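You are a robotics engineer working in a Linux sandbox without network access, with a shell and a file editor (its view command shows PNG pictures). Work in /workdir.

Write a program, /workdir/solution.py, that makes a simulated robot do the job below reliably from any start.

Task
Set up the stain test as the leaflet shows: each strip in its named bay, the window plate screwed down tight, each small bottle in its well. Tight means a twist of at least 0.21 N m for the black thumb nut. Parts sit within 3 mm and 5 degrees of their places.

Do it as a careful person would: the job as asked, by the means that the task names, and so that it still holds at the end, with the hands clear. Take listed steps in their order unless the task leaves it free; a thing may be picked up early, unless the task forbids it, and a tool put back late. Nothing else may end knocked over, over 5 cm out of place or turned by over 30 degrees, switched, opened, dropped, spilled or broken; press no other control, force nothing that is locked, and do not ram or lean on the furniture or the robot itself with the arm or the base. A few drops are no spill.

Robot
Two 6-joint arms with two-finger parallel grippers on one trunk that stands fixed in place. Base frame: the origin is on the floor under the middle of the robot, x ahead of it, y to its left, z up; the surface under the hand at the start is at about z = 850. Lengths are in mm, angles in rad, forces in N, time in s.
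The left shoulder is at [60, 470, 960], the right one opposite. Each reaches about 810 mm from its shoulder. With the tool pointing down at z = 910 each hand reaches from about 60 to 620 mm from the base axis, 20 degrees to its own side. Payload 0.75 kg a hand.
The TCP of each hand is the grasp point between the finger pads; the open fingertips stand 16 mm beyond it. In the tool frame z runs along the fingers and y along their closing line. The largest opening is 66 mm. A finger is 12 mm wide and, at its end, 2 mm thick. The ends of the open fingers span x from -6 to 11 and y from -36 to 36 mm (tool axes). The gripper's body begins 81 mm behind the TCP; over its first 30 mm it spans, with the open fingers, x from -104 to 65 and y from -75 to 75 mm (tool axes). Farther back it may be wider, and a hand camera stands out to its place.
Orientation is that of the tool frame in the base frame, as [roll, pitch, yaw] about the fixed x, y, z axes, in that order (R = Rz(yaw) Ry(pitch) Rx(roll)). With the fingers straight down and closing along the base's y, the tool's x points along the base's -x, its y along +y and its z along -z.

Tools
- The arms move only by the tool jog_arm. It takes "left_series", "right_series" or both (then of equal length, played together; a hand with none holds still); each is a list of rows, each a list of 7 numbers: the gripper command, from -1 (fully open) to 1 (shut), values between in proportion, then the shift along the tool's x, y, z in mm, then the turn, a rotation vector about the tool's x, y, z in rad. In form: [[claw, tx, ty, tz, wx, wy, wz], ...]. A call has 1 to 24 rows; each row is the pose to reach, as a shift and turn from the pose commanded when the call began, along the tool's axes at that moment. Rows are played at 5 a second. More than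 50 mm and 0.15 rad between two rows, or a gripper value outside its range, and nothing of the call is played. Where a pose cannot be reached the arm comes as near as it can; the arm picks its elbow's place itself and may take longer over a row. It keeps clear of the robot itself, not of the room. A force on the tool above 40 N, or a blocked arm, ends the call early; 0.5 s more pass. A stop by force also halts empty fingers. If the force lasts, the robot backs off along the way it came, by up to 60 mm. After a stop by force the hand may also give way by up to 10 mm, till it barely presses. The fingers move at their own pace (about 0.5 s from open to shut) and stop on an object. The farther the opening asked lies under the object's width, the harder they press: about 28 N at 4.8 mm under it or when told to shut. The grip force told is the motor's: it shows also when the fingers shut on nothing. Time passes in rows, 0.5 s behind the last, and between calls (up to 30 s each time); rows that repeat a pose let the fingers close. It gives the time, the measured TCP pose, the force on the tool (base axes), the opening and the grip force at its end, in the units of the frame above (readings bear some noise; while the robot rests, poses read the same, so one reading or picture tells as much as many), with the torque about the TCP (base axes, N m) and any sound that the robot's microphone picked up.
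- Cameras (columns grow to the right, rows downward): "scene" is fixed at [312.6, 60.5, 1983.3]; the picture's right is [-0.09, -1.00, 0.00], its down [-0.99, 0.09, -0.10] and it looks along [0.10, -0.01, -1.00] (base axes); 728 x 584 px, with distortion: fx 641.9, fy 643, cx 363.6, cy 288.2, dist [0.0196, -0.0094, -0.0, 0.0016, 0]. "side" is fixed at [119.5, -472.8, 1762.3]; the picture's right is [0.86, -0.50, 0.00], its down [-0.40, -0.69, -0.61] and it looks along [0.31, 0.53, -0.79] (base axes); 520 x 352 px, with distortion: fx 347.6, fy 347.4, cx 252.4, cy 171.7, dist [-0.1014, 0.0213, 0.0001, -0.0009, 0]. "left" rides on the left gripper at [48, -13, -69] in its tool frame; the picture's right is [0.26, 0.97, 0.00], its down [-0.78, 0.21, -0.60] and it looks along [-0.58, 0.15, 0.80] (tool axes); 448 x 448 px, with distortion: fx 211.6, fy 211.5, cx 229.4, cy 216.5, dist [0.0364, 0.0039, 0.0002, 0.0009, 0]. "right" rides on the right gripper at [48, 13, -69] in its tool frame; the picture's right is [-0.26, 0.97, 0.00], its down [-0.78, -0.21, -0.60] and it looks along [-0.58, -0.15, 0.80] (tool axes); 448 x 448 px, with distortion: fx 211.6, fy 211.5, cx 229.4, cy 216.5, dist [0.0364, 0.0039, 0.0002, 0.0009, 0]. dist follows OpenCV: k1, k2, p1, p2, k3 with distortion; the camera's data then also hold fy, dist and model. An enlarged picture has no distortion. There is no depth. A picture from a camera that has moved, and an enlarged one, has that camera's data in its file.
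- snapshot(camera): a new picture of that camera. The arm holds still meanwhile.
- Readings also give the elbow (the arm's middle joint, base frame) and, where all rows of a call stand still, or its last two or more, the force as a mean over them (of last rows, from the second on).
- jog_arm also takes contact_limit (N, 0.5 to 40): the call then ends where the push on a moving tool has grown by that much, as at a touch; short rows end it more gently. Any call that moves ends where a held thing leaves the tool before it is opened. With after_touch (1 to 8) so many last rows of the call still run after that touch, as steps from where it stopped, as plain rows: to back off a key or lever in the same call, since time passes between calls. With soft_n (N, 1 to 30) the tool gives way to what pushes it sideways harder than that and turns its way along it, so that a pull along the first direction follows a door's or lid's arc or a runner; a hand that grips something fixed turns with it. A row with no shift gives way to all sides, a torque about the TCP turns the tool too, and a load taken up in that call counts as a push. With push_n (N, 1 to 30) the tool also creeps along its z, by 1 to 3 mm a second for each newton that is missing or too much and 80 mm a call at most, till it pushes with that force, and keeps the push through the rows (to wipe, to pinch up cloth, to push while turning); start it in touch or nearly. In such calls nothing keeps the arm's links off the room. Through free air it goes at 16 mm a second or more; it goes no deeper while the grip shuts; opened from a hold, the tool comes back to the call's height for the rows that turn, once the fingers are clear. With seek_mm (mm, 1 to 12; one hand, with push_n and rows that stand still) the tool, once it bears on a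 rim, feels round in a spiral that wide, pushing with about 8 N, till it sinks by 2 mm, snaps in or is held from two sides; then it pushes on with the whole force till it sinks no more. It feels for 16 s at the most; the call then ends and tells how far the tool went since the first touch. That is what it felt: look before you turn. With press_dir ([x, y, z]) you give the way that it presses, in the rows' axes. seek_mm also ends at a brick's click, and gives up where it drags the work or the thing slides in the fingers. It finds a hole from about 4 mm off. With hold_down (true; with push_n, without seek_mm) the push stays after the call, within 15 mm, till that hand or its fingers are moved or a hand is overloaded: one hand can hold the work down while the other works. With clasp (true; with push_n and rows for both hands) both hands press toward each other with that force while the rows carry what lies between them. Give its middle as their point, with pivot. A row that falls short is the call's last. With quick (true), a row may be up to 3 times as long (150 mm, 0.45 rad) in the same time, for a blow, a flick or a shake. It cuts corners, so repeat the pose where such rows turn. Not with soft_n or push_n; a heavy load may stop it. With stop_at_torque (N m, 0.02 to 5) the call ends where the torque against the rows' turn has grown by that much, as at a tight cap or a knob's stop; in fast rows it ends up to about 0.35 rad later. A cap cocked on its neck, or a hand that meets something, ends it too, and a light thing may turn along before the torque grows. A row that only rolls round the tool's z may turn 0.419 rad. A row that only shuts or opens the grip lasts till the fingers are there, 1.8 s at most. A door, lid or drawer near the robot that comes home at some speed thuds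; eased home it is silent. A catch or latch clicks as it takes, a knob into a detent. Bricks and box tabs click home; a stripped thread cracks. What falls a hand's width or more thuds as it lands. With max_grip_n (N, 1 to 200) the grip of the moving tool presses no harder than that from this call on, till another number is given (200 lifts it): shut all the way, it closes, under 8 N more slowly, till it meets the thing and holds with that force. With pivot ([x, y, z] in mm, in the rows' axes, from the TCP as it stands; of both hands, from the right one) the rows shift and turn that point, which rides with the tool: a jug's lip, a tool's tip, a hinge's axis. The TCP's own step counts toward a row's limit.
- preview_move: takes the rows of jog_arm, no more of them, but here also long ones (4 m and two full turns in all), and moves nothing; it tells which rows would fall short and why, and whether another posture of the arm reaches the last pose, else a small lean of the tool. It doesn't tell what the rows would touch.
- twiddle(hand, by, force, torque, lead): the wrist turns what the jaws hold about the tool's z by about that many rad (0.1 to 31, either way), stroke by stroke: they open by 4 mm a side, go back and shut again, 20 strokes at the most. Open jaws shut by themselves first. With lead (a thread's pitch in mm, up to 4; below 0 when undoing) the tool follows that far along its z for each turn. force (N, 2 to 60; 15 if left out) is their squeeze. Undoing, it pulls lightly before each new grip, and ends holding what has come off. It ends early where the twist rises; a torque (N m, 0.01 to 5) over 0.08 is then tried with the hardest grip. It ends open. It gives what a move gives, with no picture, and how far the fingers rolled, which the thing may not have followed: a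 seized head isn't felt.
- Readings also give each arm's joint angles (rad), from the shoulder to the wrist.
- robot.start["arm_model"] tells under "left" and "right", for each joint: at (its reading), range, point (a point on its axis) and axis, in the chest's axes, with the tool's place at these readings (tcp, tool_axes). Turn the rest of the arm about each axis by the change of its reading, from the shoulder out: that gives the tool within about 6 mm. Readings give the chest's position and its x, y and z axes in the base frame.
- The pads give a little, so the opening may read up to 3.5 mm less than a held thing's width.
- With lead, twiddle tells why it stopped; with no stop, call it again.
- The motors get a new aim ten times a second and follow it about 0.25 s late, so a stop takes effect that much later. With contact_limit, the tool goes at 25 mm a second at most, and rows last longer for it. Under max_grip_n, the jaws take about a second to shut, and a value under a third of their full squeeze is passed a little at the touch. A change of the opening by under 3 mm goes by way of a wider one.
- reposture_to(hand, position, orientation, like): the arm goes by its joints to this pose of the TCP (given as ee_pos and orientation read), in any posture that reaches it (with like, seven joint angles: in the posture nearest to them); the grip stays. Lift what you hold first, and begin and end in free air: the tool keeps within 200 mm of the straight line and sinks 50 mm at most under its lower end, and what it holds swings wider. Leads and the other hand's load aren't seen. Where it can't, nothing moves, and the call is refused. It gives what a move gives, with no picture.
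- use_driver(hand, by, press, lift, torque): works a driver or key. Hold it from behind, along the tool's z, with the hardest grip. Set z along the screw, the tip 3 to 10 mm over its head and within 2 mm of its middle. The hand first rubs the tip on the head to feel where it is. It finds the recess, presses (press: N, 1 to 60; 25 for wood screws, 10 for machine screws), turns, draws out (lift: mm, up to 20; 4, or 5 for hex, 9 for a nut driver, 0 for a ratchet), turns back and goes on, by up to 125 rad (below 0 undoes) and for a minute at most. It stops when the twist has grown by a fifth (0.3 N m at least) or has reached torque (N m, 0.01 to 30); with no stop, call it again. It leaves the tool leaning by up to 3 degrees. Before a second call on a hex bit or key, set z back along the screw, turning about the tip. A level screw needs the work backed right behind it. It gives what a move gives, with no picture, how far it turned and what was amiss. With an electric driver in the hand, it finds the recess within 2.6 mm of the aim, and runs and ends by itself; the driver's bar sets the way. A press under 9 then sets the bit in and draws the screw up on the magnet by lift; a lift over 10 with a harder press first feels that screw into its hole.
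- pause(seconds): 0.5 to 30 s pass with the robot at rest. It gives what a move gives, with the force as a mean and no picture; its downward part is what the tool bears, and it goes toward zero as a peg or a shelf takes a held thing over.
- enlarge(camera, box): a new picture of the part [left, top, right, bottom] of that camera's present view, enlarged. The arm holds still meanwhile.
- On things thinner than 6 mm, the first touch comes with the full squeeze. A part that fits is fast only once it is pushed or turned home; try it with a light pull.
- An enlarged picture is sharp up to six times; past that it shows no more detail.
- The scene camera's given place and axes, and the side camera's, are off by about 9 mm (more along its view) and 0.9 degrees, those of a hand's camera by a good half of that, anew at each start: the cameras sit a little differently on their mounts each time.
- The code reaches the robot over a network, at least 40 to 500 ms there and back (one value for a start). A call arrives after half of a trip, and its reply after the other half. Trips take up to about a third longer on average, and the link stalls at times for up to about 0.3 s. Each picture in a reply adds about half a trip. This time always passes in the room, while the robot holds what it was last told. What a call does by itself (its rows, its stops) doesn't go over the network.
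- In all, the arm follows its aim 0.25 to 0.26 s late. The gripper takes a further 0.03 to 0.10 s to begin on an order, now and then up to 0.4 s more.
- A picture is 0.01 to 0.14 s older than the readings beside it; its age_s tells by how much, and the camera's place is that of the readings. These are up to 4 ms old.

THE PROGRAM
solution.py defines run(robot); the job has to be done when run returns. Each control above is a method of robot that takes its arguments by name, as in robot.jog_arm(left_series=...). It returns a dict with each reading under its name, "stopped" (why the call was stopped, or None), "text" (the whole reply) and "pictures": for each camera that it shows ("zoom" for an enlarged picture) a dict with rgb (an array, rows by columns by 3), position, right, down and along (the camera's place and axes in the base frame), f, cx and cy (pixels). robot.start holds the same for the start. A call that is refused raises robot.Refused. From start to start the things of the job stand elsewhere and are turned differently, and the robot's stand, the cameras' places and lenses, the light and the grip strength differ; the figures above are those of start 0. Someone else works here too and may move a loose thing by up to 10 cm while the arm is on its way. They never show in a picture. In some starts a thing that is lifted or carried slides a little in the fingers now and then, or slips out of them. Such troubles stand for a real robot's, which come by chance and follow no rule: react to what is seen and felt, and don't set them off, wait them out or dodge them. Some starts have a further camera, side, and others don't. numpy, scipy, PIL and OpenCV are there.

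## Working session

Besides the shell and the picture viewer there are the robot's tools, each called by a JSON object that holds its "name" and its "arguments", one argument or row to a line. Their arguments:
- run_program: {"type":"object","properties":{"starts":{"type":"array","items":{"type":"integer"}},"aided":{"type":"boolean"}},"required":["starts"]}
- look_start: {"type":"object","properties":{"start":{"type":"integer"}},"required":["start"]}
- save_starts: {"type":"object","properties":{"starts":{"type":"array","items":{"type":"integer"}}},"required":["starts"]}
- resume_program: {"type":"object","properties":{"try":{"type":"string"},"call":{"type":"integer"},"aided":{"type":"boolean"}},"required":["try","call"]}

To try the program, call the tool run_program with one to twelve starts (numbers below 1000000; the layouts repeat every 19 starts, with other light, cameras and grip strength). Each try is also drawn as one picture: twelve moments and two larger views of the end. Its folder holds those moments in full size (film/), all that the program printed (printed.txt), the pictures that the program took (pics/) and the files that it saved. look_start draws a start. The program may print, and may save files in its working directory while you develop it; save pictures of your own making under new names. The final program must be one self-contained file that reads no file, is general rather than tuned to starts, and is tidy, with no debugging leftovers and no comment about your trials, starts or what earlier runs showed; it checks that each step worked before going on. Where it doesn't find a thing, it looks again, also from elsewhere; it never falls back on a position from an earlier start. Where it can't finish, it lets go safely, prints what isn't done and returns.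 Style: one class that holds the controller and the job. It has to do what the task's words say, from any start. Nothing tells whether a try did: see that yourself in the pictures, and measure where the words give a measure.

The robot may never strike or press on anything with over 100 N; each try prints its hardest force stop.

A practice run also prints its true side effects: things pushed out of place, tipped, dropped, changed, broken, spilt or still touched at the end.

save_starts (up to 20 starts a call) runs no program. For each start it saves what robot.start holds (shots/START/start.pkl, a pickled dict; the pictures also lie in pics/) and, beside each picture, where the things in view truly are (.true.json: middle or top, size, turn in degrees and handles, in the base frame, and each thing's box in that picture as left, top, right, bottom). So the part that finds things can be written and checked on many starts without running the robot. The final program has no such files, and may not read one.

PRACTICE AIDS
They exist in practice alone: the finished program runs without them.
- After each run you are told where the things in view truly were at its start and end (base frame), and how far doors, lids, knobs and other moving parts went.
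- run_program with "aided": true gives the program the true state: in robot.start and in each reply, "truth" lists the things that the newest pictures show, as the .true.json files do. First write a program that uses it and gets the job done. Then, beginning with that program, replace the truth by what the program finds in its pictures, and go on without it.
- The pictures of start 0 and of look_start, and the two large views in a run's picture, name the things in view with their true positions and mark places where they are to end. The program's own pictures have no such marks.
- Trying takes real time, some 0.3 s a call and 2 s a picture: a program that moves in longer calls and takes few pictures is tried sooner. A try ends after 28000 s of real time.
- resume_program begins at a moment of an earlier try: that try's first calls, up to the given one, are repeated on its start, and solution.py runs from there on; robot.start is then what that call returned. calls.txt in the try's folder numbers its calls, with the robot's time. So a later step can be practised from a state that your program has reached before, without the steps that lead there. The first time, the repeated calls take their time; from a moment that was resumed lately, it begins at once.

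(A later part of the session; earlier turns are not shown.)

{"name": "run_program", "arguments": {
  "starts": [111,112,113,114,115,116,117,118,119,120,121,122],
  "aided": true
}}

```text
start 111: the program ran to its end; ended at 950 s after 518 calls; force stops 0; side effects: stain plate is still touched; picture: runs/031_start111/film.png
truly, at the start (base frame, mm): plastic test strip middle [645.0, 322.0, 862.0], turned -17.0 degrees; pine test strip middle [498.0, 296.0, 862.0], turned 27.0 degrees; composite test strip middle [526.0, 402.0, 862.0], turned -96.0 degrees; window plate middle [350.0, -40.0, 868.0], turned -99.0 degrees; small ketchup bottle middle [397.0, -361.0, 920.0], turned 166.0 degrees; small mustard bottle middle [516.0, -343.0, 920.0], turned -98.0 degrees; black thumb nut middle [577.0, -333.0, 859.0], turned 10.0 degrees; black thumb nut middle [366.0, -296.0, 859.0], turned 24.0 degrees; plate rest middle [350.0, -40.0, 857.0], turned -99.0 degrees; stain test plank middle [510.0, -10.0, 894.0], turned -90.0 degrees
truly, at the end (base frame, mm): plastic test strip middle [510.0, 64.0, 903.0], turned -90.0 degrees; pine test strip middle [510.0, -11.0, 903.0], turned 90.0 degrees; composite test strip middle [511.0, -85.0, 903.0], turned 90.0 degrees; window plate middle [42.0, -232.0, 1017.0], turned -78.0 degrees; small ketchup bottle middle [397.0, -361.0, 920.0], turned 166.0 degrees; small mustard bottle middle [516.0, -343.0, 920.0], turned -98.0 degrees; black thumb nut middle [577.0, -333.0, 859.0], turned 10.0 degrees; black thumb nut middle [366.0, -296.0, 859.0], turned 24.0 degrees; plate rest middle [350.0, -40.0, 857.0], turned -99.0 degrees

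start 112: the program ran to its end; ended at 1241 s after 720 calls; force stops 0; side effects: none; picture: runs/031_start112/film.png
truly, at the start (base frame, mm): plastic test strip middle [681.0, 258.0, 862.0], turned -107.0 degrees; pine test strip middle [626.0, 386.0, 862.0], turned 95.0 degrees; composite test strip middle [415.0, 332.0, 862.0], turned 92.0 degrees; window plate middle [340.0, 20.0, 868.0], turned -96.0 degrees; small ketchup bottle middle [519.0, -471.0, 920.0], turned -172.0 degrees; small mustard bottle middle [453.0, -357.0, 920.0], turned 32.0 degrees; black thumb nut middle [394.0, -194.0, 859.0], turned 54.0 degrees; black thumb nut middle [533.0, -332.0, 859.0], turned -69.0 degrees; plate rest middle [340.0, 20.0, 857.0], turned -96.0 degrees; stain test plank middle [510.0, -10.0, 894.0], turned -90.0 degrees
truly, at the end (base frame, mm): plastic test strip middle [510.0, 65.0, 903.0], turned -90.0 degrees; pine test strip middle [510.0, -9.0, 903.0], turned 90.0 degrees; composite test strip middle [409.0, 101.0, 869.0], turned -2.0 degrees; window plate middle [423.0, 156.0, 895.0], turned -65.0 degrees; small ketchup bottle middle [531.0, 174.0, 961.0], turned -74.0 degrees; small mustard bottle middle [531.0, -194.0, 961.0], turned 84.0 degrees; black thumb nut middle [510.0, -135.0, 940.0], turned -36.0 degrees; black thumb nut middle [510.0, 115.0, 940.0], turned -54.0 degrees

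start 113: the program ran to its end; ended at 1980 s after 900 calls; force stops 0; side effects: none; picture: runs/031_start113/film.png
truly, at the start (base frame, mm): plastic test strip middle [481.0, 343.0, 862.0], turned 77.0 degrees; pine test strip middle [489.0, 455.0, 862.0], turned -135.0 degrees; composite test strip middle [352.0, 370.0, 862.0], turned -106.0 degrees; window plate middle [333.0, 76.0, 868.0], turned -88.0 degrees; small ketchup bottle middle [430.0, -300.0, 920.0], turned 127.0 degrees; small mustard bottle middle [392.0, -430.0, 920.0], turned -163.0 degrees; black thumb nut middle [355.0, -186.0, 859.0], turned 24.0 degrees; black thumb nut middle [676.0, -195.0, 859.0], turned 104.0 degrees; plate rest middle [333.0, 76.0, 857.0], turned -88.0 degrees; stain test plank middle [510.0, 40.0, 894.0], turned -90.0 degrees
truly, at the end (base frame, mm): plastic test strip middle [511.0, 116.0, 903.0], turned 90.0 degrees; pine test strip middle [512.0, 41.0, 903.0], turned 90.0 degrees; composite test strip middle [512.0, -33.0, 903.0], turned 90.0 degrees; window plate middle [371.0, 56.0, 862.0], turned -95.0 degrees; small ketchup bottle middle [532.0, 226.0, 961.0], turned -142.0 degrees; small mustard bottle middle [392.0, -430.0, 920.0], turned -163.0 degrees; black thumb nut middle [512.0, -84.0, 940.0], turned 81.0 degrees; black thumb nut middle [528.0, -139.0, 900.0], turned -124.0 degrees; plate rest middle [331.0, 78.0, 857.0], turned -89.0 degrees
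  File "solution.py", line 1921, in call
    if s.n>s.cap: raise SystemError('call cap')
                  ^^^^^^^^^^^^^^^^^^^^^^^^^^^^^
SystemError: call cap

start 114: the program ran to its end; ended at 1863 s after 887 calls; force stops 0; side effects: none; picture: runs/031_start114/film.png
truly, at the start (base frame, mm): plastic test strip middle [580.0, 422.0, 862.0], turned -124.0 degrees; pine test strip middle [407.0, 451.0, 862.0], turned -84.0 degrees; composite test strip middle [389.0, 341.0, 862.0], turned 129.0 degrees; window plate middle [342.0, 65.0, 868.0], turned -83.0 degrees; small ketchup bottle middle [468.0, -279.0, 920.0], turned -46.0 degrees; small mustard bottle middle [354.0, -303.0, 920.0], turned -33.0 degrees; black thumb nut middle [388.0, -165.0, 859.0], turned 173.0 degrees; black thumb nut middle [632.0, -309.0, 859.0], turned -60.0 degrees; plate rest middle [342.0, 65.0, 857.0], turned -83.0 degrees; stain test plank middle [510.0, 40.0, 894.0], turned -90.0 degrees
truly, at the end (base frame, mm): plastic test strip middle [508.0, 112.0, 903.0], turned -91.0 degrees; pine test strip middle [506.0, 38.0, 903.0], turned 89.0 degrees; composite test strip middle [405.0, -3.0, 869.0], turned 4.0 degrees; window plate middle [485.0, -36.0, 901.0], turned 172.0 degrees; small ketchup bottle middle [529.0, 221.0, 961.0], turned -37.0 degrees; small mustard bottle middle [607.0, -149.0, 872.0], turned 18.0 degrees; black thumb nut middle [504.0, -88.0, 940.0], turned 123.0 degrees; black thumb nut middle [508.0, 162.0, 940.0], turned -126.0 degrees; plate rest middle [339.0, 67.0, 857.0], turned -85.0 degrees

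start 115: the program ran to its end; ended at 233 s after 58 calls; force stops 0; side effects: none; picture: runs/031_start115/film.png
truly, at the start (base frame, mm): plastic test strip middle [591.0, 269.0, 862.0], turned 103.0 degrees; pine test strip middle [382.0, 322.0, 862.0], turned 23.0 degrees; composite test strip middle [356.0, 190.0, 862.0], turned 138.0 degrees; window plate middle [366.0, -35.0, 868.0], turned -84.0 degrees; small ketchup bottle middle [437.0, -326.0, 920.0], turned 19.0 degrees; small mustard bottle middle [559.0, -532.0, 920.0], turned 138.0 degrees; black thumb nut middle [371.0, -226.0, 859.0], turned -166.0 degrees; black thumb nut middle [452.0, -429.0, 859.0], turned 100.0 degrees; plate rest middle [366.0, -35.0, 857.0], turned -84.0 degrees; stain test plank middle [510.0, -60.0, 894.0], turned -90.0 degrees
truly, at the end (base frame, mm): plastic test strip middle [591.0, 269.0, 862.0], turned 103.0 degrees; pine test strip middle [382.0, 322.0, 862.0], turned 23.0 degrees; composite test strip middle [356.0, 190.0, 862.0], turned 138.0 degrees; window plate middle [366.0, -35.0, 868.0], turned -84.0 degrees; small ketchup bottle middle [437.0, -326.0, 920.0], turned 19.0 degrees; small mustard bottle middle [559.0, -532.0, 920.0], turned 138.0 degrees; black thumb nut middle [371.0, -226.0, 859.0], turned -166.0 degrees; black thumb nut middle [452.0, -429.0, 859.0], turned 100.0 degrees
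  File "solution.py", line 1734, in <lambda>
    away = lambda other: norm((other.pose - thing.pose)[:2, 3])
                               ~~~~~~~~~~~^~~~~~~~~~~~
TypeError: unsupported operand type(s) for -: 'NoneType' and 'float'

start 116: the program ran to its end; ended at 1452 s after 900 calls; force stops 3, the hardest at 41 N; side effects: none; picture: runs/031_start116/film.png
truly, at the start (base frame, mm): plastic test strip middle [627.0, 327.0, 862.0], turned -40.0 degrees; pine test strip middle [503.0, 278.0, 862.0], turned -13.0 degrees; composite test strip middle [354.0, 318.0, 862.0], turned 20.0 degrees; window plate middle [372.0, -89.0, 868.0], turned -92.0 degrees; small ketchup bottle middle [627.0, -380.0, 920.0], turned -147.0 degrees; small mustard bottle middle [542.0, -344.0, 920.0], turned -22.0 degrees; black thumb nut middle [432.0, -482.0, 859.0], turned -115.0 degrees; black thumb nut middle [525.0, -424.0, 859.0], turned 159.0 degrees; plate rest middle [372.0, -89.0, 857.0], turned -92.0 degrees; stain test plank middle [510.0, -60.0, 894.0], turned -90.0 degrees; stain test leaflet middle [704.0, 14.0, 983.0], turned -93.0 degrees
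truly, at the end (base frame, mm): plastic test strip middle [509.0, 14.0, 903.0], turned -90.0 degrees; pine test strip middle [415.0, 18.0, 875.0], turned 169.0 degrees; composite test strip middle [509.0, -136.0, 903.0], turned -90.0 degrees; window plate middle [509.0, -62.0, 920.0], turned 90.0 degrees; small ketchup bottle middle [685.0, -291.0, 872.0], turned -73.0 degrees; small mustard bottle middle [542.0, -344.0, 920.0], turned -22.0 degrees; black thumb nut middle [510.0, 64.0, 940.0], turned -14.0 degrees; black thumb nut middle [510.0, -186.0, 940.0], turned -122.0 degrees; stain test plank middle [510.0, -61.0, 894.0], turned -90.0 degrees; stain test leaflet middle [704.0, 14.0, 983.0], turned -93.0 degrees; plate rest middle [367.0, -90.0, 857.0], turned -89.0 degrees
  File "solution.py", line 1921, in call
    if s.n>s.cap: raise SystemError('call cap')
                  ^^^^^^^^^^^^^^^^^^^^^^^^^^^^^
SystemError: call cap

start 117: the program ran to its end; ended at 1693 s after 725 calls; force stops 0; side effects: none; picture: runs/031_start117/film.png
truly, at the start (base frame, mm): plastic test strip middle [514.0, 343.0, 862.0], turned -136.0 degrees; pine test strip middle [375.0, 372.0, 862.0], turned -85.0 degrees; composite test strip middle [332.0, 256.0, 862.0], turned 8.0 degrees; window plate middle [355.0, 25.0, 868.0], turned -95.0 degrees; small ketchup bottle middle [398.0, -330.0, 920.0], turned -179.0 degrees; small mustard bottle middle [402.0, -419.0, 920.0], turned 85.0 degrees; black thumb nut middle [323.0, -316.0, 859.0], turned -103.0 degrees; black thumb nut middle [535.0, -265.0, 859.0], turned -50.0 degrees; plate rest middle [355.0, 25.0, 857.0], turned -95.0 degrees; stain test plank middle [510.0, 40.0, 894.0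], turned -90.0 degrees
truly, at the end (base frame, mm): plastic test strip middle [508.0, 113.0, 903.0], turned 89.0 degrees; pine test strip middle [507.0, 38.0, 903.0], turned 89.0 degrees; composite test strip middle [407.0, -36.0, 862.0], turned 4.0 degrees; window plate middle [473.0, -34.0, 901.0], turned -179.0 degrees; small ketchup bottle middle [530.0, 223.0, 961.0], turned -70.0 degrees; small mustard bottle middle [524.0, -147.0, 961.0], turned 98.0 degrees; black thumb nut middle [323.0, -316.0, 859.0], turned -103.0 degrees; black thumb nut middle [687.0, -201.0, 859.0], turned -114.0 degrees

start 118: the program ran to its end; ended at 1550 s after 900 calls; force stops 0; side effects: stain nut1 on the floor; picture: runs/031_start118/film.png
truly, at the start (base frame, mm): plastic test strip middle [595.0, 280.0, 862.0], turned 165.0 degrees; pine test strip middle [486.0, 255.0, 862.0], turned -116.0 degrees; composite test strip middle [319.0, 263.0, 862.0], turned -138.0 degrees; window plate middle [311.0, 5.0, 868.0], turned -82.0 degrees; small ketchup bottle middle [398.0, -323.0, 920.0], turned -173.0 degrees; small mustard bottle middle [535.0, -491.0, 920.0], turned -139.0 degrees; black thumb nut middle [319.0, -309.0, 859.0], turned -124.0 degrees; black thumb nut middle [293.0, -459.0, 859.0], turned 134.0 degrees; plate rest middle [311.0, 5.0, 857.0], turned -82.0 degrees; stain test plank middle [460.0, -60.0, 894.0], turned -90.0 degrees; stain test leaflet middle [665.0, -111.0, 983.0], turned -94.0 degrees
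truly, at the end (base frame, mm): plastic test strip middle [460.0, 15.0, 903.0], turned -91.0 degrees; pine test strip middle [365.0, -16.0, 862.0], turned 180.0 degrees; composite test strip middle [460.0, -136.0, 903.0], turned 90.0 degrees; window plate middle [460.0, -59.0, 920.0], turned -90.0 degrees; small ketchup bottle middle [398.0, -323.0, 920.0], turned -173.0 degrees; small mustard bottle middle [535.0, -491.0, 920.0], turned -139.0 degrees; black thumb nut middle [460.0, -185.0, 940.0], turned 126.0 degrees; plate rest middle [306.0, -1.0, 857.0], turned -84.0 degrees
  File "solution.py", line 1921, in call
    if s.n>s.cap: raise SystemError('call cap')
                  ^^^^^^^^^^^^^^^^^^^^^^^^^^^^^
SystemError: call cap

start 119: the program ran to its end; ended at 1724 s after 900 calls; force stops 0; side effects: stain ketchup on the floor; picture: runs/031_start119/film.png
truly, at the start (base frame, mm): plastic test strip middle [515.0, 270.0, 862.0], turned 121.0 degrees; pine test strip middle [388.0, 274.0, 862.0], turned 14.0 degrees; composite test strip middle [665.0, 281.0, 862.0], turned -50.0 degrees; window plate middle [294.0, -126.0, 868.0], turned -84.0 degrees; small ketchup bottle middle [352.0, -428.0, 920.0], turned 116.0 degrees; small mustard bottle middle [505.0, -372.0, 920.0], turned -67.0 degrees; black thumb nut middle [627.0, -490.0, 859.0], turned -94.0 degrees; black thumb nut middle [282.0, -382.0, 859.0], turned -9.0 degrees; plate rest middle [294.0, -126.0, 857.0], turned -84.0 degrees; stain test plank middle [460.0, -60.0, 894.0], turned -90.0 degrees; stain test leaflet middle [657.0, -39.0, 983.0], turned -93.0 degrees
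truly, at the end (base frame, mm): plastic test strip middle [460.0, 15.0, 903.0], turned 90.0 degrees; pine test strip middle [460.0, -60.0, 903.0], turned -90.0 degrees; composite test strip middle [461.0, -135.0, 903.0], turned -90.0 degrees; window plate middle [354.0, -92.0, 854.0], turned -86.0 degrees; small ketchup bottle middle [301.0, -45.0, 22.0], turned -42.0 degrees; small mustard bottle middle [505.0, -372.0, 920.0], turned -67.0 degrees; black thumb nut middle [552.0, -134.0, 868.0], turned -116.0 degrees; black thumb nut middle [460.0, -185.0, 940.0], turned 20.0 degrees; plate rest middle [295.0, -136.0, 857.0], turned -86.0 degrees
  File "solution.py", line 1921, in call
    if s.n>s.cap: raise SystemError('call cap')
                  ^^^^^^^^^^^^^^^^^^^^^^^^^^^^^
SystemError: call cap

start 120: the program ran to its end; ended at 1151 s after 708 calls; force stops 0; side effects: none; picture: runs/031_start120/film.png
truly, at the start (base frame, mm): plastic test strip middle [591.0, 345.0, 862.0], turned -48.0 degrees; pine test strip middle [397.0, 354.0, 862.0], turned -55.0 degrees; composite test strip middle [335.0, 209.0, 862.0], turned 11.0 degrees; window plate middle [300.0, -127.0, 868.0], turned -85.0 degrees; small ketchup bottle middle [459.0, -433.0, 920.0], turned 2.0 degrees; small mustard bottle middle [338.0, -553.0, 920.0], turned 128.0 degrees; black thumb nut middle [316.0, -478.0, 859.0], turned 33.0 degrees; black thumb nut middle [547.0, -384.0, 859.0], turned -53.0 degrees; plate rest middle [300.0, -127.0, 857.0], turned -85.0 degrees; stain test plank middle [460.0, -60.0, 894.0], turned -90.0 degrees; stain test leaflet middle [668.0, -105.0, 983.0], turned -93.0 degrees
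truly, at the end (base frame, mm): plastic test strip middle [460.0, 15.0, 903.0], turned -90.0 degrees; pine test strip middle [460.0, -59.0, 903.0], turned 90.0 degrees; composite test strip middle [460.0, -134.0, 903.0], turned -90.0 degrees; window plate middle [362.0, -72.0, 854.0], turned -90.0 degrees; small ketchup bottle middle [481.0, 126.0, 961.0], turned 121.0 degrees; small mustard bottle middle [479.0, -246.0, 961.0], turned 34.0 degrees; black thumb nut middle [460.0, 65.0, 940.0], turned -58.0 degrees; black thumb nut middle [460.0, -185.0, 940.0], turned -19.0 degrees; plate rest middle [301.0, -128.0, 857.0], turned -85.0 degrees

start 121: the program ran to its end; ended at 885 s after 564 calls; force stops 1, the hardest at 40 N; side effects: none; picture: runs/031_start121/film.png
truly, at the start (base frame, mm): plastic test strip middle [430.0, 440.0, 862.0], turned -40.0 degrees; pine test strip middle [365.0, 304.0, 862.0], turned -12.0 degrees; composite test strip middle [636.0, 418.0, 862.0], turned -34.0 degrees; window plate middle [354.0, 19.0, 868.0], turned -84.0 degrees; small ketchup bottle middle [571.0, -250.0, 920.0], turned -161.0 degrees; small mustard bottle middle [504.0, -402.0, 920.0], turned 26.0 degrees; black thumb nut middle [396.0, -165.0, 859.0], turned -139.0 degrees; black thumb nut middle [435.0, -309.0, 859.0], turned 5.0 degrees; plate rest middle [354.0, 19.0, 857.0], turned -84.0 degrees; stain test plank middle [510.0, 40.0, 894.0], turned -90.0 degrees; stain test leaflet middle [709.0, 57.0, 983.0], turned -94.0 degrees
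truly, at the end (base frame, mm): plastic test strip middle [511.0, 116.0, 903.0], turned -90.0 degrees; pine test strip middle [512.0, 41.0, 903.0], turned -90.0 degrees; composite test strip middle [512.0, -33.0, 903.0], turned 90.0 degrees; window plate middle [511.0, 42.0, 920.0], turned -90.0 degrees; small ketchup bottle middle [532.0, 226.0, 961.0], turned -101.0 degrees; small mustard bottle middle [606.0, -94.0, 872.0], turned -180.0 degrees; black thumb nut middle [512.0, -84.0, 940.0], turned -126.0 degrees; black thumb nut middle [511.0, 167.0, 940.0], turned -58.0 degrees

start 122: the program ran to its end; ended at 2263 s after 860 calls; force stops 0; side effects: stain nut1 on the floor; picture: runs/031_start122/film.png
truly, at the start (base frame, mm): plastic test strip middle [498.0, 303.0, 862.0], turned -157.0 degrees; pine test strip middle [338.0, 350.0, 862.0], turned -12.0 degrees; composite test strip middle [289.0, 212.0, 862.0], turned 83.0 degrees; window plate middle [304.0, 20.0, 868.0], turned -92.0 degrees; small ketchup bottle middle [478.0, -285.0, 920.0], turned -122.0 degrees; small mustard bottle middle [379.0, -322.0, 920.0], turned 166.0 degrees; black thumb nut middle [331.0, -184.0, 859.0], turned 139.0 degrees; black thumb nut middle [390.0, -415.0, 859.0], turned 140.0 degrees; plate rest middle [304.0, 20.0, 857.0], turned -92.0 degrees; stain test plank middle [460.0, -10.0, 894.0], turned -90.0 degrees; stain test leaflet middle [670.0, 16.0, 983.0], turned -90.0 degrees
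truly, at the end (base frame, mm): plastic test strip middle [442.0, 190.0, 916.0], turned -121.0 degrees; pine test strip middle [275.0, 134.0, 862.0], turned 142.0 degrees; composite test strip middle [460.0, -85.0, 903.0], turned -90.0 degrees; window plate middle [351.0, 15.0, 854.0], turned -90.0 degrees; small ketchup bottle middle [478.0, -285.0, 920.0], turned -122.0 degrees; small mustard bottle middle [379.0, -322.0, 920.0], turned 166.0 degrees; black thumb nut middle [460.0, -135.0, 940.0], turned 125.0 degrees; plate rest middle [232.0, 26.0, 857.0], turned -74.0 degrees
```

```bash
cd /workdir
head -30 runs/031_start115/log.txt | cut -c1-140; grep -E 'Trying|Giving' runs/031_start115/log.txt | head; echo; grep -E 'Trying|Giving|DROP|FELL|INSPECT|TRACKED' runs/031_start111/log.txt | cut -c1-150 | head -40
```

```text
#3 t8  swing left 2 miss [-8 13 -6  1  2 -3]
#6 t17  swing right 2 miss [ -8  21  -7   2  -3 -11]
#7 t17  search plank (array([515.2, -45.2, 830.7]), -180, 0) sh0.11
#7 t17  search window  (array([ 729.2, -164. ,  864. ]), 90, 0) sh0.55
#7 t17  search ketchup (array([ 443. , -309.9,  850. ]), 0, 0) sh0.88
#7 t17  search mustard (array([ 565.8, -513.3,  850. ]), 0, 0) sh0.82
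#7 t17  search plastic (array([593. , 285.6, 850. ]), 13, 0) sh1.00
#7 t17  search pine st (array([383.5, 337. , 850. ]), 114, 0) sh1.00
#7 t17  search composi (array([359.5, 204. , 850. ]), 49, 0) sh1.00
#7 t17  search thumb n (array([ 460.6, -411.2,  850. ]), 0, 0) sh0.87
#7 t17  search thumb n (array([595.1, 136.1, 850. ]), 0, 0) sh0.63
#7 t17  STATE survey
Trying again: the left hand can't get a view
#9 t26  STATE survey
Trying again: the left hand can't get a view
#11 t30  STATE survey
Trying again: the left hand can't get a view
#13 t35  STATE survey
Trying again: the left hand can't get a view
#15 t40  STATE survey
Trying again: the left hand can't get a view
Giving up: the hands are not calibrated
#17 t44  STATE survey
#17 t44  PLAN plastic strip None 1.3s
#17 t44  PLAN thumb nut None 1.4s
Trying again: no arm can carry the thumb nut
#19 t51  STATE survey
#19 t51  PLAN plastic strip None 1.2s
#19 t51  PLAN thumb nut None 1.2s
Trying again: no arm can carry the thumb nut
Trying again: the left hand can't get a view
Trying again: the left hand can't get a view
Trying again: the left hand can't get a view
Trying again: the left hand can't get a view
Trying again: the left hand can't get a view
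Giving up: the hands are not calibrated
Trying again: no arm can carry the thumb nut
Trying again: no arm can carry the thumb nut
Trying again: no arm can carry the thumb nut
Trying again: no arm can carry the thumb nut

Trying again: the pine strip is not where it was
#99 t160  INSPECT pine strip 9 2 at [465.4  52.4 915. ] -> (array([-8.6, 74.5, 87.7]), -3, 8) 7.4s
#99 t160  TRACKED pine strip False TRUE [-73, 334, 12] y31 t0
#107 t184  INSPECT plastic strip 11 2 at [452.5  48.3 952.4] -> None 7.9s
#130 t241  TRACKED plastic strip False None
Trying again: the plastic strip is not to be seen
#140 t260  INSPECT plastic strip 11 2 at [452.2  48.1 953.4] -> (array([-15.9,  69.2, 114.5]), 0, 6) 8.0s
#140 t260  TRACKED plastic strip False TRUE [0, 75, 53] y-90 t0
Trying again: no arm can carry the pine strip
Trying again: the plastic strip is not where it was
#167 t320  INSPECT plastic strip 9 2 at [471.8  53.5 895.1] -> (array([ 0.8, 74.8, 54.3]), 0, 2) 5.0s
#167 t320  TRACKED plastic strip False TRUE [0, 75, 53] y-90 t0
#213 t390  DROP pine strip [-30.6 180.3 131.4] 12
#217 t396  FELL pine strip [-31.5 180.  203.5]
Trying again: the pine strip has slipped out of the fingers
#233 t426  INSPECT pine strip 13 2 at [420.1 163.6 940. ] -> (array([-44.1, 179.6,  52.8]), 70, 1) 4.9s
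#233 t426  TRACKED pine strip False TRUE [-45, 179, 53] y-20 t0
#284 t502  DROP composite strip [-57.6 239.1 120.7] 0
#288 t508  FELL composite strip [-56.7 238.  190.9]
Trying again: the composite strip has slipped out of the fingers
#304 t538  INSPECT composite strip 7 2 at [438.1 251.6 875. ] -> (array([-26.3, 287.4,  11.9]), 167, 0) 0.5s
#304 t538  TRACKED composite strip False TRUE [-29, 287, 12] y-103 t0
#384 t652  DROP window plate [  0.8  -4.4 113.6] 1
#388 t657  FELL window plate [ -2.9  -7.3 190.3]
Trying again: the window plate has slipped out of the fingers
#405 t691  INSPECT window plate 4 2 at [489.5 -54.1 928.2] -> (array([ 3.4, -7.7, 88.9]), 89, 17) 16.0s
#405 t691  TRACKED window plate False TRUE [2, -7, 92] y-90 t0
Trying again: the window plate is not where it was
#426 t747  INSPECT window plate 2 2 at [442.7 -64.7 915. ] -> (array([-31.5, -81.7,  68.6]), 89, 1) 14.9s
#426 t747  TRACKED window plate False TRUE [-30, -7, 70] y-90 t0
Trying again: the window plate does not sit in its place
Trying again: the window plate does not sit in its place
Trying again: the window plate does not sit in its place
Giving up: the window plate is not in its place
Trying again: no arm can carry the window plate
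Trying again: no arm can carry the window plate
Trying again: no arm can carry the window plate
Trying again: no arm can carry the window plate
Trying again: no arm can carry the window plate
Giving up: a thumb nut is not on its stud
```

```bash
cd /workdir; ls; wc -l src/*.py; cat e.py
```

```text
__pycache__
cams.pkl
dev.py
e.py
ed.py
env.sh
fake.py
fing.pkl
hand.pkl
lg.sh
lint.py
mk.sh
mont.py
off.py
old
on.pkl
pics
plot.py
runs
sc.sh
sh.sh
shots
solution.py
src
src_023
src_025
start0
t1.py
t10.py
t11.py
t12.py
t13.py
t14.py
t15.py
t2.py
t20.py
t21.py
t22.py
t23.py
t3.py
t4.py
t5.py
t6.py
t7.py
t8.py
t9.py
v
   112 src/a_geom.py
   100 src/b_shape.py
   238 src/c_vision.py
   102 src/d_arm.py
   161 src/e_things.py
   114 src/f_room.py
    92 src/g_survey.py
    85 src/h0_head.py
   157 src/h1_move.py
   270 src/h2_see.py
    86 src/h3_plan.py
   227 src/h4_carry.py
    90 src/h5_screw.py
    73 src/h6_job.py
   134 src/z_wrap.py
  2041 total
def experiment(robot):
    Butter(robot).do_job()
```

```bash
cd /workdir; cat src/h0_head.py src/h6_job.py src/g_survey.py
```

```text
# ---------------------------------------------------------------- the controller and the job

# For each joint: half the band in which friction holds it, the least step worth making, the size of a free step
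# (rad), its stiffness (N mm a rad) and how far a radian of it moves the hand (mm).
BAND = np.array([2.5, 19, 5, 1.5, 1.5, 1]) / 1000
SLACK = np.array([0.8, 2.5, 3, 1.5, 1.5, 2]) / 1000
EASE = np.array([10, 6, 8, 15, 15, 20]) / 1000
STIFFNESS = np.array([80, 100, 220, 12, 35, 10]) * 1000.0
LEVERS = np.array([650, 650, 500, 300, 300, 280])
PARKED = {hand: np.array([-1.6 * side, -0.47, 1.87, 0, 1.72, 0]) for hand, side in SIDE.items()}
PATIENCE = 4500.0
STANDING = spread([0.5, 0.5, 0.01], [0.01, 0.01, 0.15])


class Setback(Exception):
    """A step did not go as planned."""


class Blocked(Setback):
    """No arm can get at a thing."""


class StainTest:
    def __init__(self, robot):
        self.robot, self.reading = robot, robot.start
        self.arms = [self.new_arm(hand) for hand in HANDS]
        self.plank, self.rest = make_thing("plank", plank_shape()), make_thing("plate rest", rest_shape())
        self.plate, self.nuts = make_plate(), [make_nut(), make_nut()]
        self.strips = [make_strip(material) for material in BAYS]
        self.bottles = [make_bottle("ketchup", "red"), make_bottle("mustard", "yellow")]
        self.loose = [self.plate, *self.bottles, *self.strips, *self.nuts]
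        self.bench, self.bare, self.camera_fixes, self.screwed_down = [], None, {}, False
        self.last_sight = self.sight_at_grip = None
        self.random = np.random.default_rng(0)

    def new_arm(self, hand):
        T = forward(hand, self.joints(hand))
        mount = inv(T) @ make_view(self.reading["pictures"][hand]).pose
        return Record(hand=hand, errors=np.zeros(30), cov=np.diag(ERROR_SPREAD ** 2), seen_at=self.joints(hand),
                      given_mount=None, mount=mount, aim=T, bias=np.array([0, -20, -2, 0, 0, 0]) / 1000,
                      grip=-1.0, load=None, in_hand=None, calibrated=False)

    # ------------------------------------------------------------ readings

    def call(self, name, **arguments):
        try:
            reply = getattr(self.robot, name)(**arguments)
        except self.robot.Refused as refusal:
            raise Setback(f"the robot refused {name}: {refusal}") from None
        if "left_ee_pos" in reply:
            self.reading = reply
        for arm in self.arms:
            if arm.load and self.opening(arm) < 3:
                thing, arm.load = arm.load, None
                thing.doubtful = True
                raise Setback(f"the {thing.name} has slipped out of the fingers")
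        return reply

    def joints(self, hand):
        """The motors' angles, from the tool's pose, which is read more finely than they are."""
        R = Rotation.from_euler("xyz", self.reading[hand + "_orientation"]).as_matrix()
        return inverse(hand, frame(R, self.reading[hand + "_ee_pos"]))

    def tool(self, arm):
        return true_tool(arm, self.joints(arm.hand))

    def opening(self, arm):
        return self.reading[arm.hand + "_gripper_width"]

    def lead(self, arm):
        """How far the joints' aims lie ahead of the joints."""
        return inverse(arm.hand, arm.aim) - self.joints(arm.hand)

    def holder(self, thing):
        return next((arm for arm in self.arms if arm.load is thing), None)

    def pose_of(self, thing):
        arm = self.holder(thing)
        return self.tool(arm) @ arm.in_hand if arm else thing.pose

    def known(self, *but):
        things = [self.plank, self.rest, *self.loose]
        return [t for t in things if t.pose is not None and not any(t is other for other in but)]

    # ------------------------------------------------------------ the job

    def get_ready(self):
        """Lifts the hands out of the way, finds the things and learns the arms' errors."""
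        if self.plank.pose is None:
            for arm in self.arms:
                self.anchor(arm)
                self.swing(arm, [np.r_[self.joints(arm.hand)[0], PARKED[arm.hand][1:]], PARKED[arm.hand]])
        self.survey()
        for arm in self.arms:
            if not arm.calibrated:
                self.calibrate(arm)

    def bring_nut(self):
        """Sets a loose nut on the nearest free stud."""
        nuts = [nut for nut in self.nuts if self.holder(nut)]
        if not nuts:
            self.clear_hands()
            self.survey()
            nuts = [nut for nut in self.nuts if not nut.mounted]
        taken = [nut.place[1, 3] for nut in self.nuts if nut.mounted]
        places = [flat(0, y, STUD_TOP - NUT_DROP) for y in (STUD_Y, -STUD_Y) if y not in taken]
        way = lambda pair: norm((self.pose_of(pair[0]) - self.plank.pose @ pair[1])[:2, 3])
        for nut, place in sorted(product(nuts, places), key=way)[:1]:
            nut.place, nut.turns, nut.tight = place, 0.0, False
            self.bring(nut)

    def steps_left(self):
        """What is still to do, in the leaflet's order: the words for each step and the call that does it."""
        place = lambda things: [(f"the {t.name} is not in its place", partial(self.bring, t)) for t in things if not t.mounted]
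        return ([("the hands are not calibrated", self.get_ready)] * (not all(arm.calibrated for arm in self.arms))
                + place([*self.strips, self.plate])
                + [("a thumb nut is not on its stud", self.bring_nut) for nut in self.nuts if not nut.mounted]
                + [("the window plate is not screwed down tight", self.tighten)] * (not self.screwed_down)
                + place(self.bottles))

    def recover(self):
        """Takes stock after a setback, and lifts the hands away from the work."""
        with suppress(Setback):
            self.call("pause", seconds=1.0)
        for arm in self.arms:
            if np.abs(self.joints(arm.hand) - PARKED[arm.hand]).max() > 0.1 and self.plank.pose is not None:
                self.anchor(arm)
                if not arm.load and arm.grip > 0.9:
                    self.grip(arm, self.opening(arm) + 12)
                self.rise(arm)

    def withdraw(self):
        """Sets down whatever a hand still holds, and parks the arms."""
        for step in (self.clear_hands, self.clear_hands, *(partial(self.park, arm) for arm in self.arms)):
            with suppress(Setback):
                step()

    def do_job(self):
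        setbacks = Counter()
        while steps := self.steps_left():
            words, step = steps[0]
            try:
                step()
            except Setback as setback:
                setbacks[words] += 1
                if setbacks[words] > 7 or self.reading["time"] > PATIENCE:
                    print(f"Giving up: {setback}.")
                    break
                print(f"Trying again: {setback}.")
                with suppress(Setback):
                    self.recover()
        self.withdraw()
        print("\n".join(f"Not done: {words}." for words, _ in steps) or "The stain test is set up.")


def run(robot):
    StainTest(robot).do_job()

# ---------------------------------------------------------------- finding things by their colour

# Against the table: log red over green, log blue over green and log green, then the tolerances of hue and of light.
TINTS = dict(plastic=(0.3, -0.32, 0.1, 0.13, 0.45), pine=(0.45, -0.64, 0.25, 0.14, 0.4),
             composite=(0.63, -0.68, -0.3, 0.14, 0.35), metal=(0.29, -0.29, 0.05, 0.17, 0.8),
             black=(0.28, -0.25, -1.05, 0.2, 0.55), red=(1.35, -0.48, -0.9, 0.55, 0.8),
             yellow=(0.5, -1.6, 0.05, 0.65, 0.8), wood=(0.48, -0.62, 0.35, 0.2, 0.6), paper=(0.25, -0.22, 0.9, 0.16, 0.5))
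CELL = 3.0
TABLE_GRID = np.mgrid[170:860:CELL, -720:720:CELL].transpose(1, 2, 0)


def table_grid(z):
    return np.dstack([TABLE_GRID, np.full(TABLE_GRID.shape[:2], z)])


def tints(view):
    """The colour of each pixel against that of the table near by."""
    light = np.log(view.smooth + 6)
    blueness = light[..., 2] - light[..., 0]
    table = ((blueness > np.percentile(blueness, 95) - 0.22) & (view.smooth[..., 2] > 50)).astype(np.float32)
    near = lambda image: cv2.blur(cv2.blur(image, (61, 61)), (61, 61))
    overall = 0.01 * np.median(light[table > 0], 0)
    d = light - (near(light * table[..., None]) + overall) / (near(table)[..., None] + 0.01)
    return np.dstack([d[..., 0] - d[..., 1], d[..., 2] - d[..., 1], d[..., 1]]).astype(np.float32)


def marks_of(tint, material):
    """How much each pixel looks like a material, from 0 to 1."""
    *middle, hue, light = TINTS[material]
    return (1 / (1 + (((tint - middle) / [hue, hue, light]) ** 2).sum(-1) ** 3)).astype(np.float32)


def covered(view, bodies):
    """The pixels that bodies take up."""
    mask = np.zeros(view.rgb.shape[:2], np.uint8)
    for shape, pose in bodies:
        for part in shape:
            pixels, depth = project(view, apply(pose, part.corners))
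            if depth.min() > 10:
                cv2.fillConvexPoly(mask, cv2.convexHull(pixels.round().astype(np.int32)), 1)
    return mask > 0


def coverage(view, marks, thing, pose):
    """How well a thing at a pose covers the marks in a view and leaves none beside it, up to 1."""
    inside = covered(view, [(thing.shape, pose)])
    beside = (cv2.dilate(inside.astype(np.uint8), np.ones((11, 11))) > 0) & ~inside
    return marks[inside].mean() - marks[beside].mean() / 2 if inside.any() else 0.0


def marks_at(view, marks, points):
    pixels, depth = project(view, points)
    return sample(marks, pixels) * (in_view(view, pixels) & (depth > 0))


def footprints(view, marks, size, heights, table, count=4):
    """Where on the table an upright box of that size, reaching over heights, best covers the marks and leaves none beside it.

    Gives score, x, y and yaw for the best few places."""
    plan, reach = np.min([marks_at(view, marks, table_grid(z)) for z in heights], 0), int((norm(size) / 2 + 15) / CELL)
    cells = CELL * np.mgrid[-reach:reach + 1, -reach:reach + 1].transpose(1, 2, 0)
    yaws = np.linspace(0, np.pi, 1 + int(abs(size[0] - size[1]) / 30) * 4 + 12 * (abs(size[0] - size[1]) > 10), False)
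    scores = []
    for yaw in yaws:
        beyond = (np.abs(cells @ rot_z(yaw)[:2, :2]) - np.divide(size, 2)).max(-1)
        inside, beside = beyond < -1.5, (beyond > 3) & (beyond < 14)
        kernel = (inside / inside.sum() - beside / beside.sum()).astype(np.float32)
        scores.append(cv2.filter2D(plan, -1, kernel, borderType=cv2.BORDER_CONSTANT))
    best, yaw = np.max(scores, 0) * table, yaws[np.argmax(scores, 0)]
    peaks = np.argwhere((best == ndimage.maximum_filter(best, int(min(size) / CELL))) & (best > 0.2))
    return sorted(((best[i, j], *TABLE_GRID[i, j], yaw[i, j]) for i, j in peaks), reverse=True)[:count]


def bare_table(view, tint):
    """For each cell of the table's grid, how far the table is bare round it."""
    bare = (tint[..., 1] - tint[..., 0] > -0.3).astype(np.float32)
    return CELL * ndimage.distance_transform_edt(np.pad(marks_at(view, bare, table_grid(TABLE)) > 0.5, 1))[1:-1, 1:-1]


def table_top(bare):
    """The cells of the grid that lie on the table, bare or not."""
    top = np.zeros(bare.shape, np.uint8)
    cv2.fillConvexPoly(top, cv2.convexHull(np.argwhere(bare > 15)[:, ::-1].astype(np.int32)), 1)
    return ndimage.binary_dilation(top, iterations=5)


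def leaflet_offset(view, tint, plank_pose):
    """How far to the plank's left the middle of the leaflet stands."""
    x, y = np.mgrid[115:175:4, -600:601:4]
    paper = marks_at(view, marks_of(tint, "paper"), apply(plank_pose, np.dstack([x, y, (x - 105) * 1.35]))).mean(0)
    return y[0, np.convolve(np.minimum(paper, 0.4), np.r_[-np.ones(8), np.ones(105), -np.ones(8)], "same").argmax()]
```

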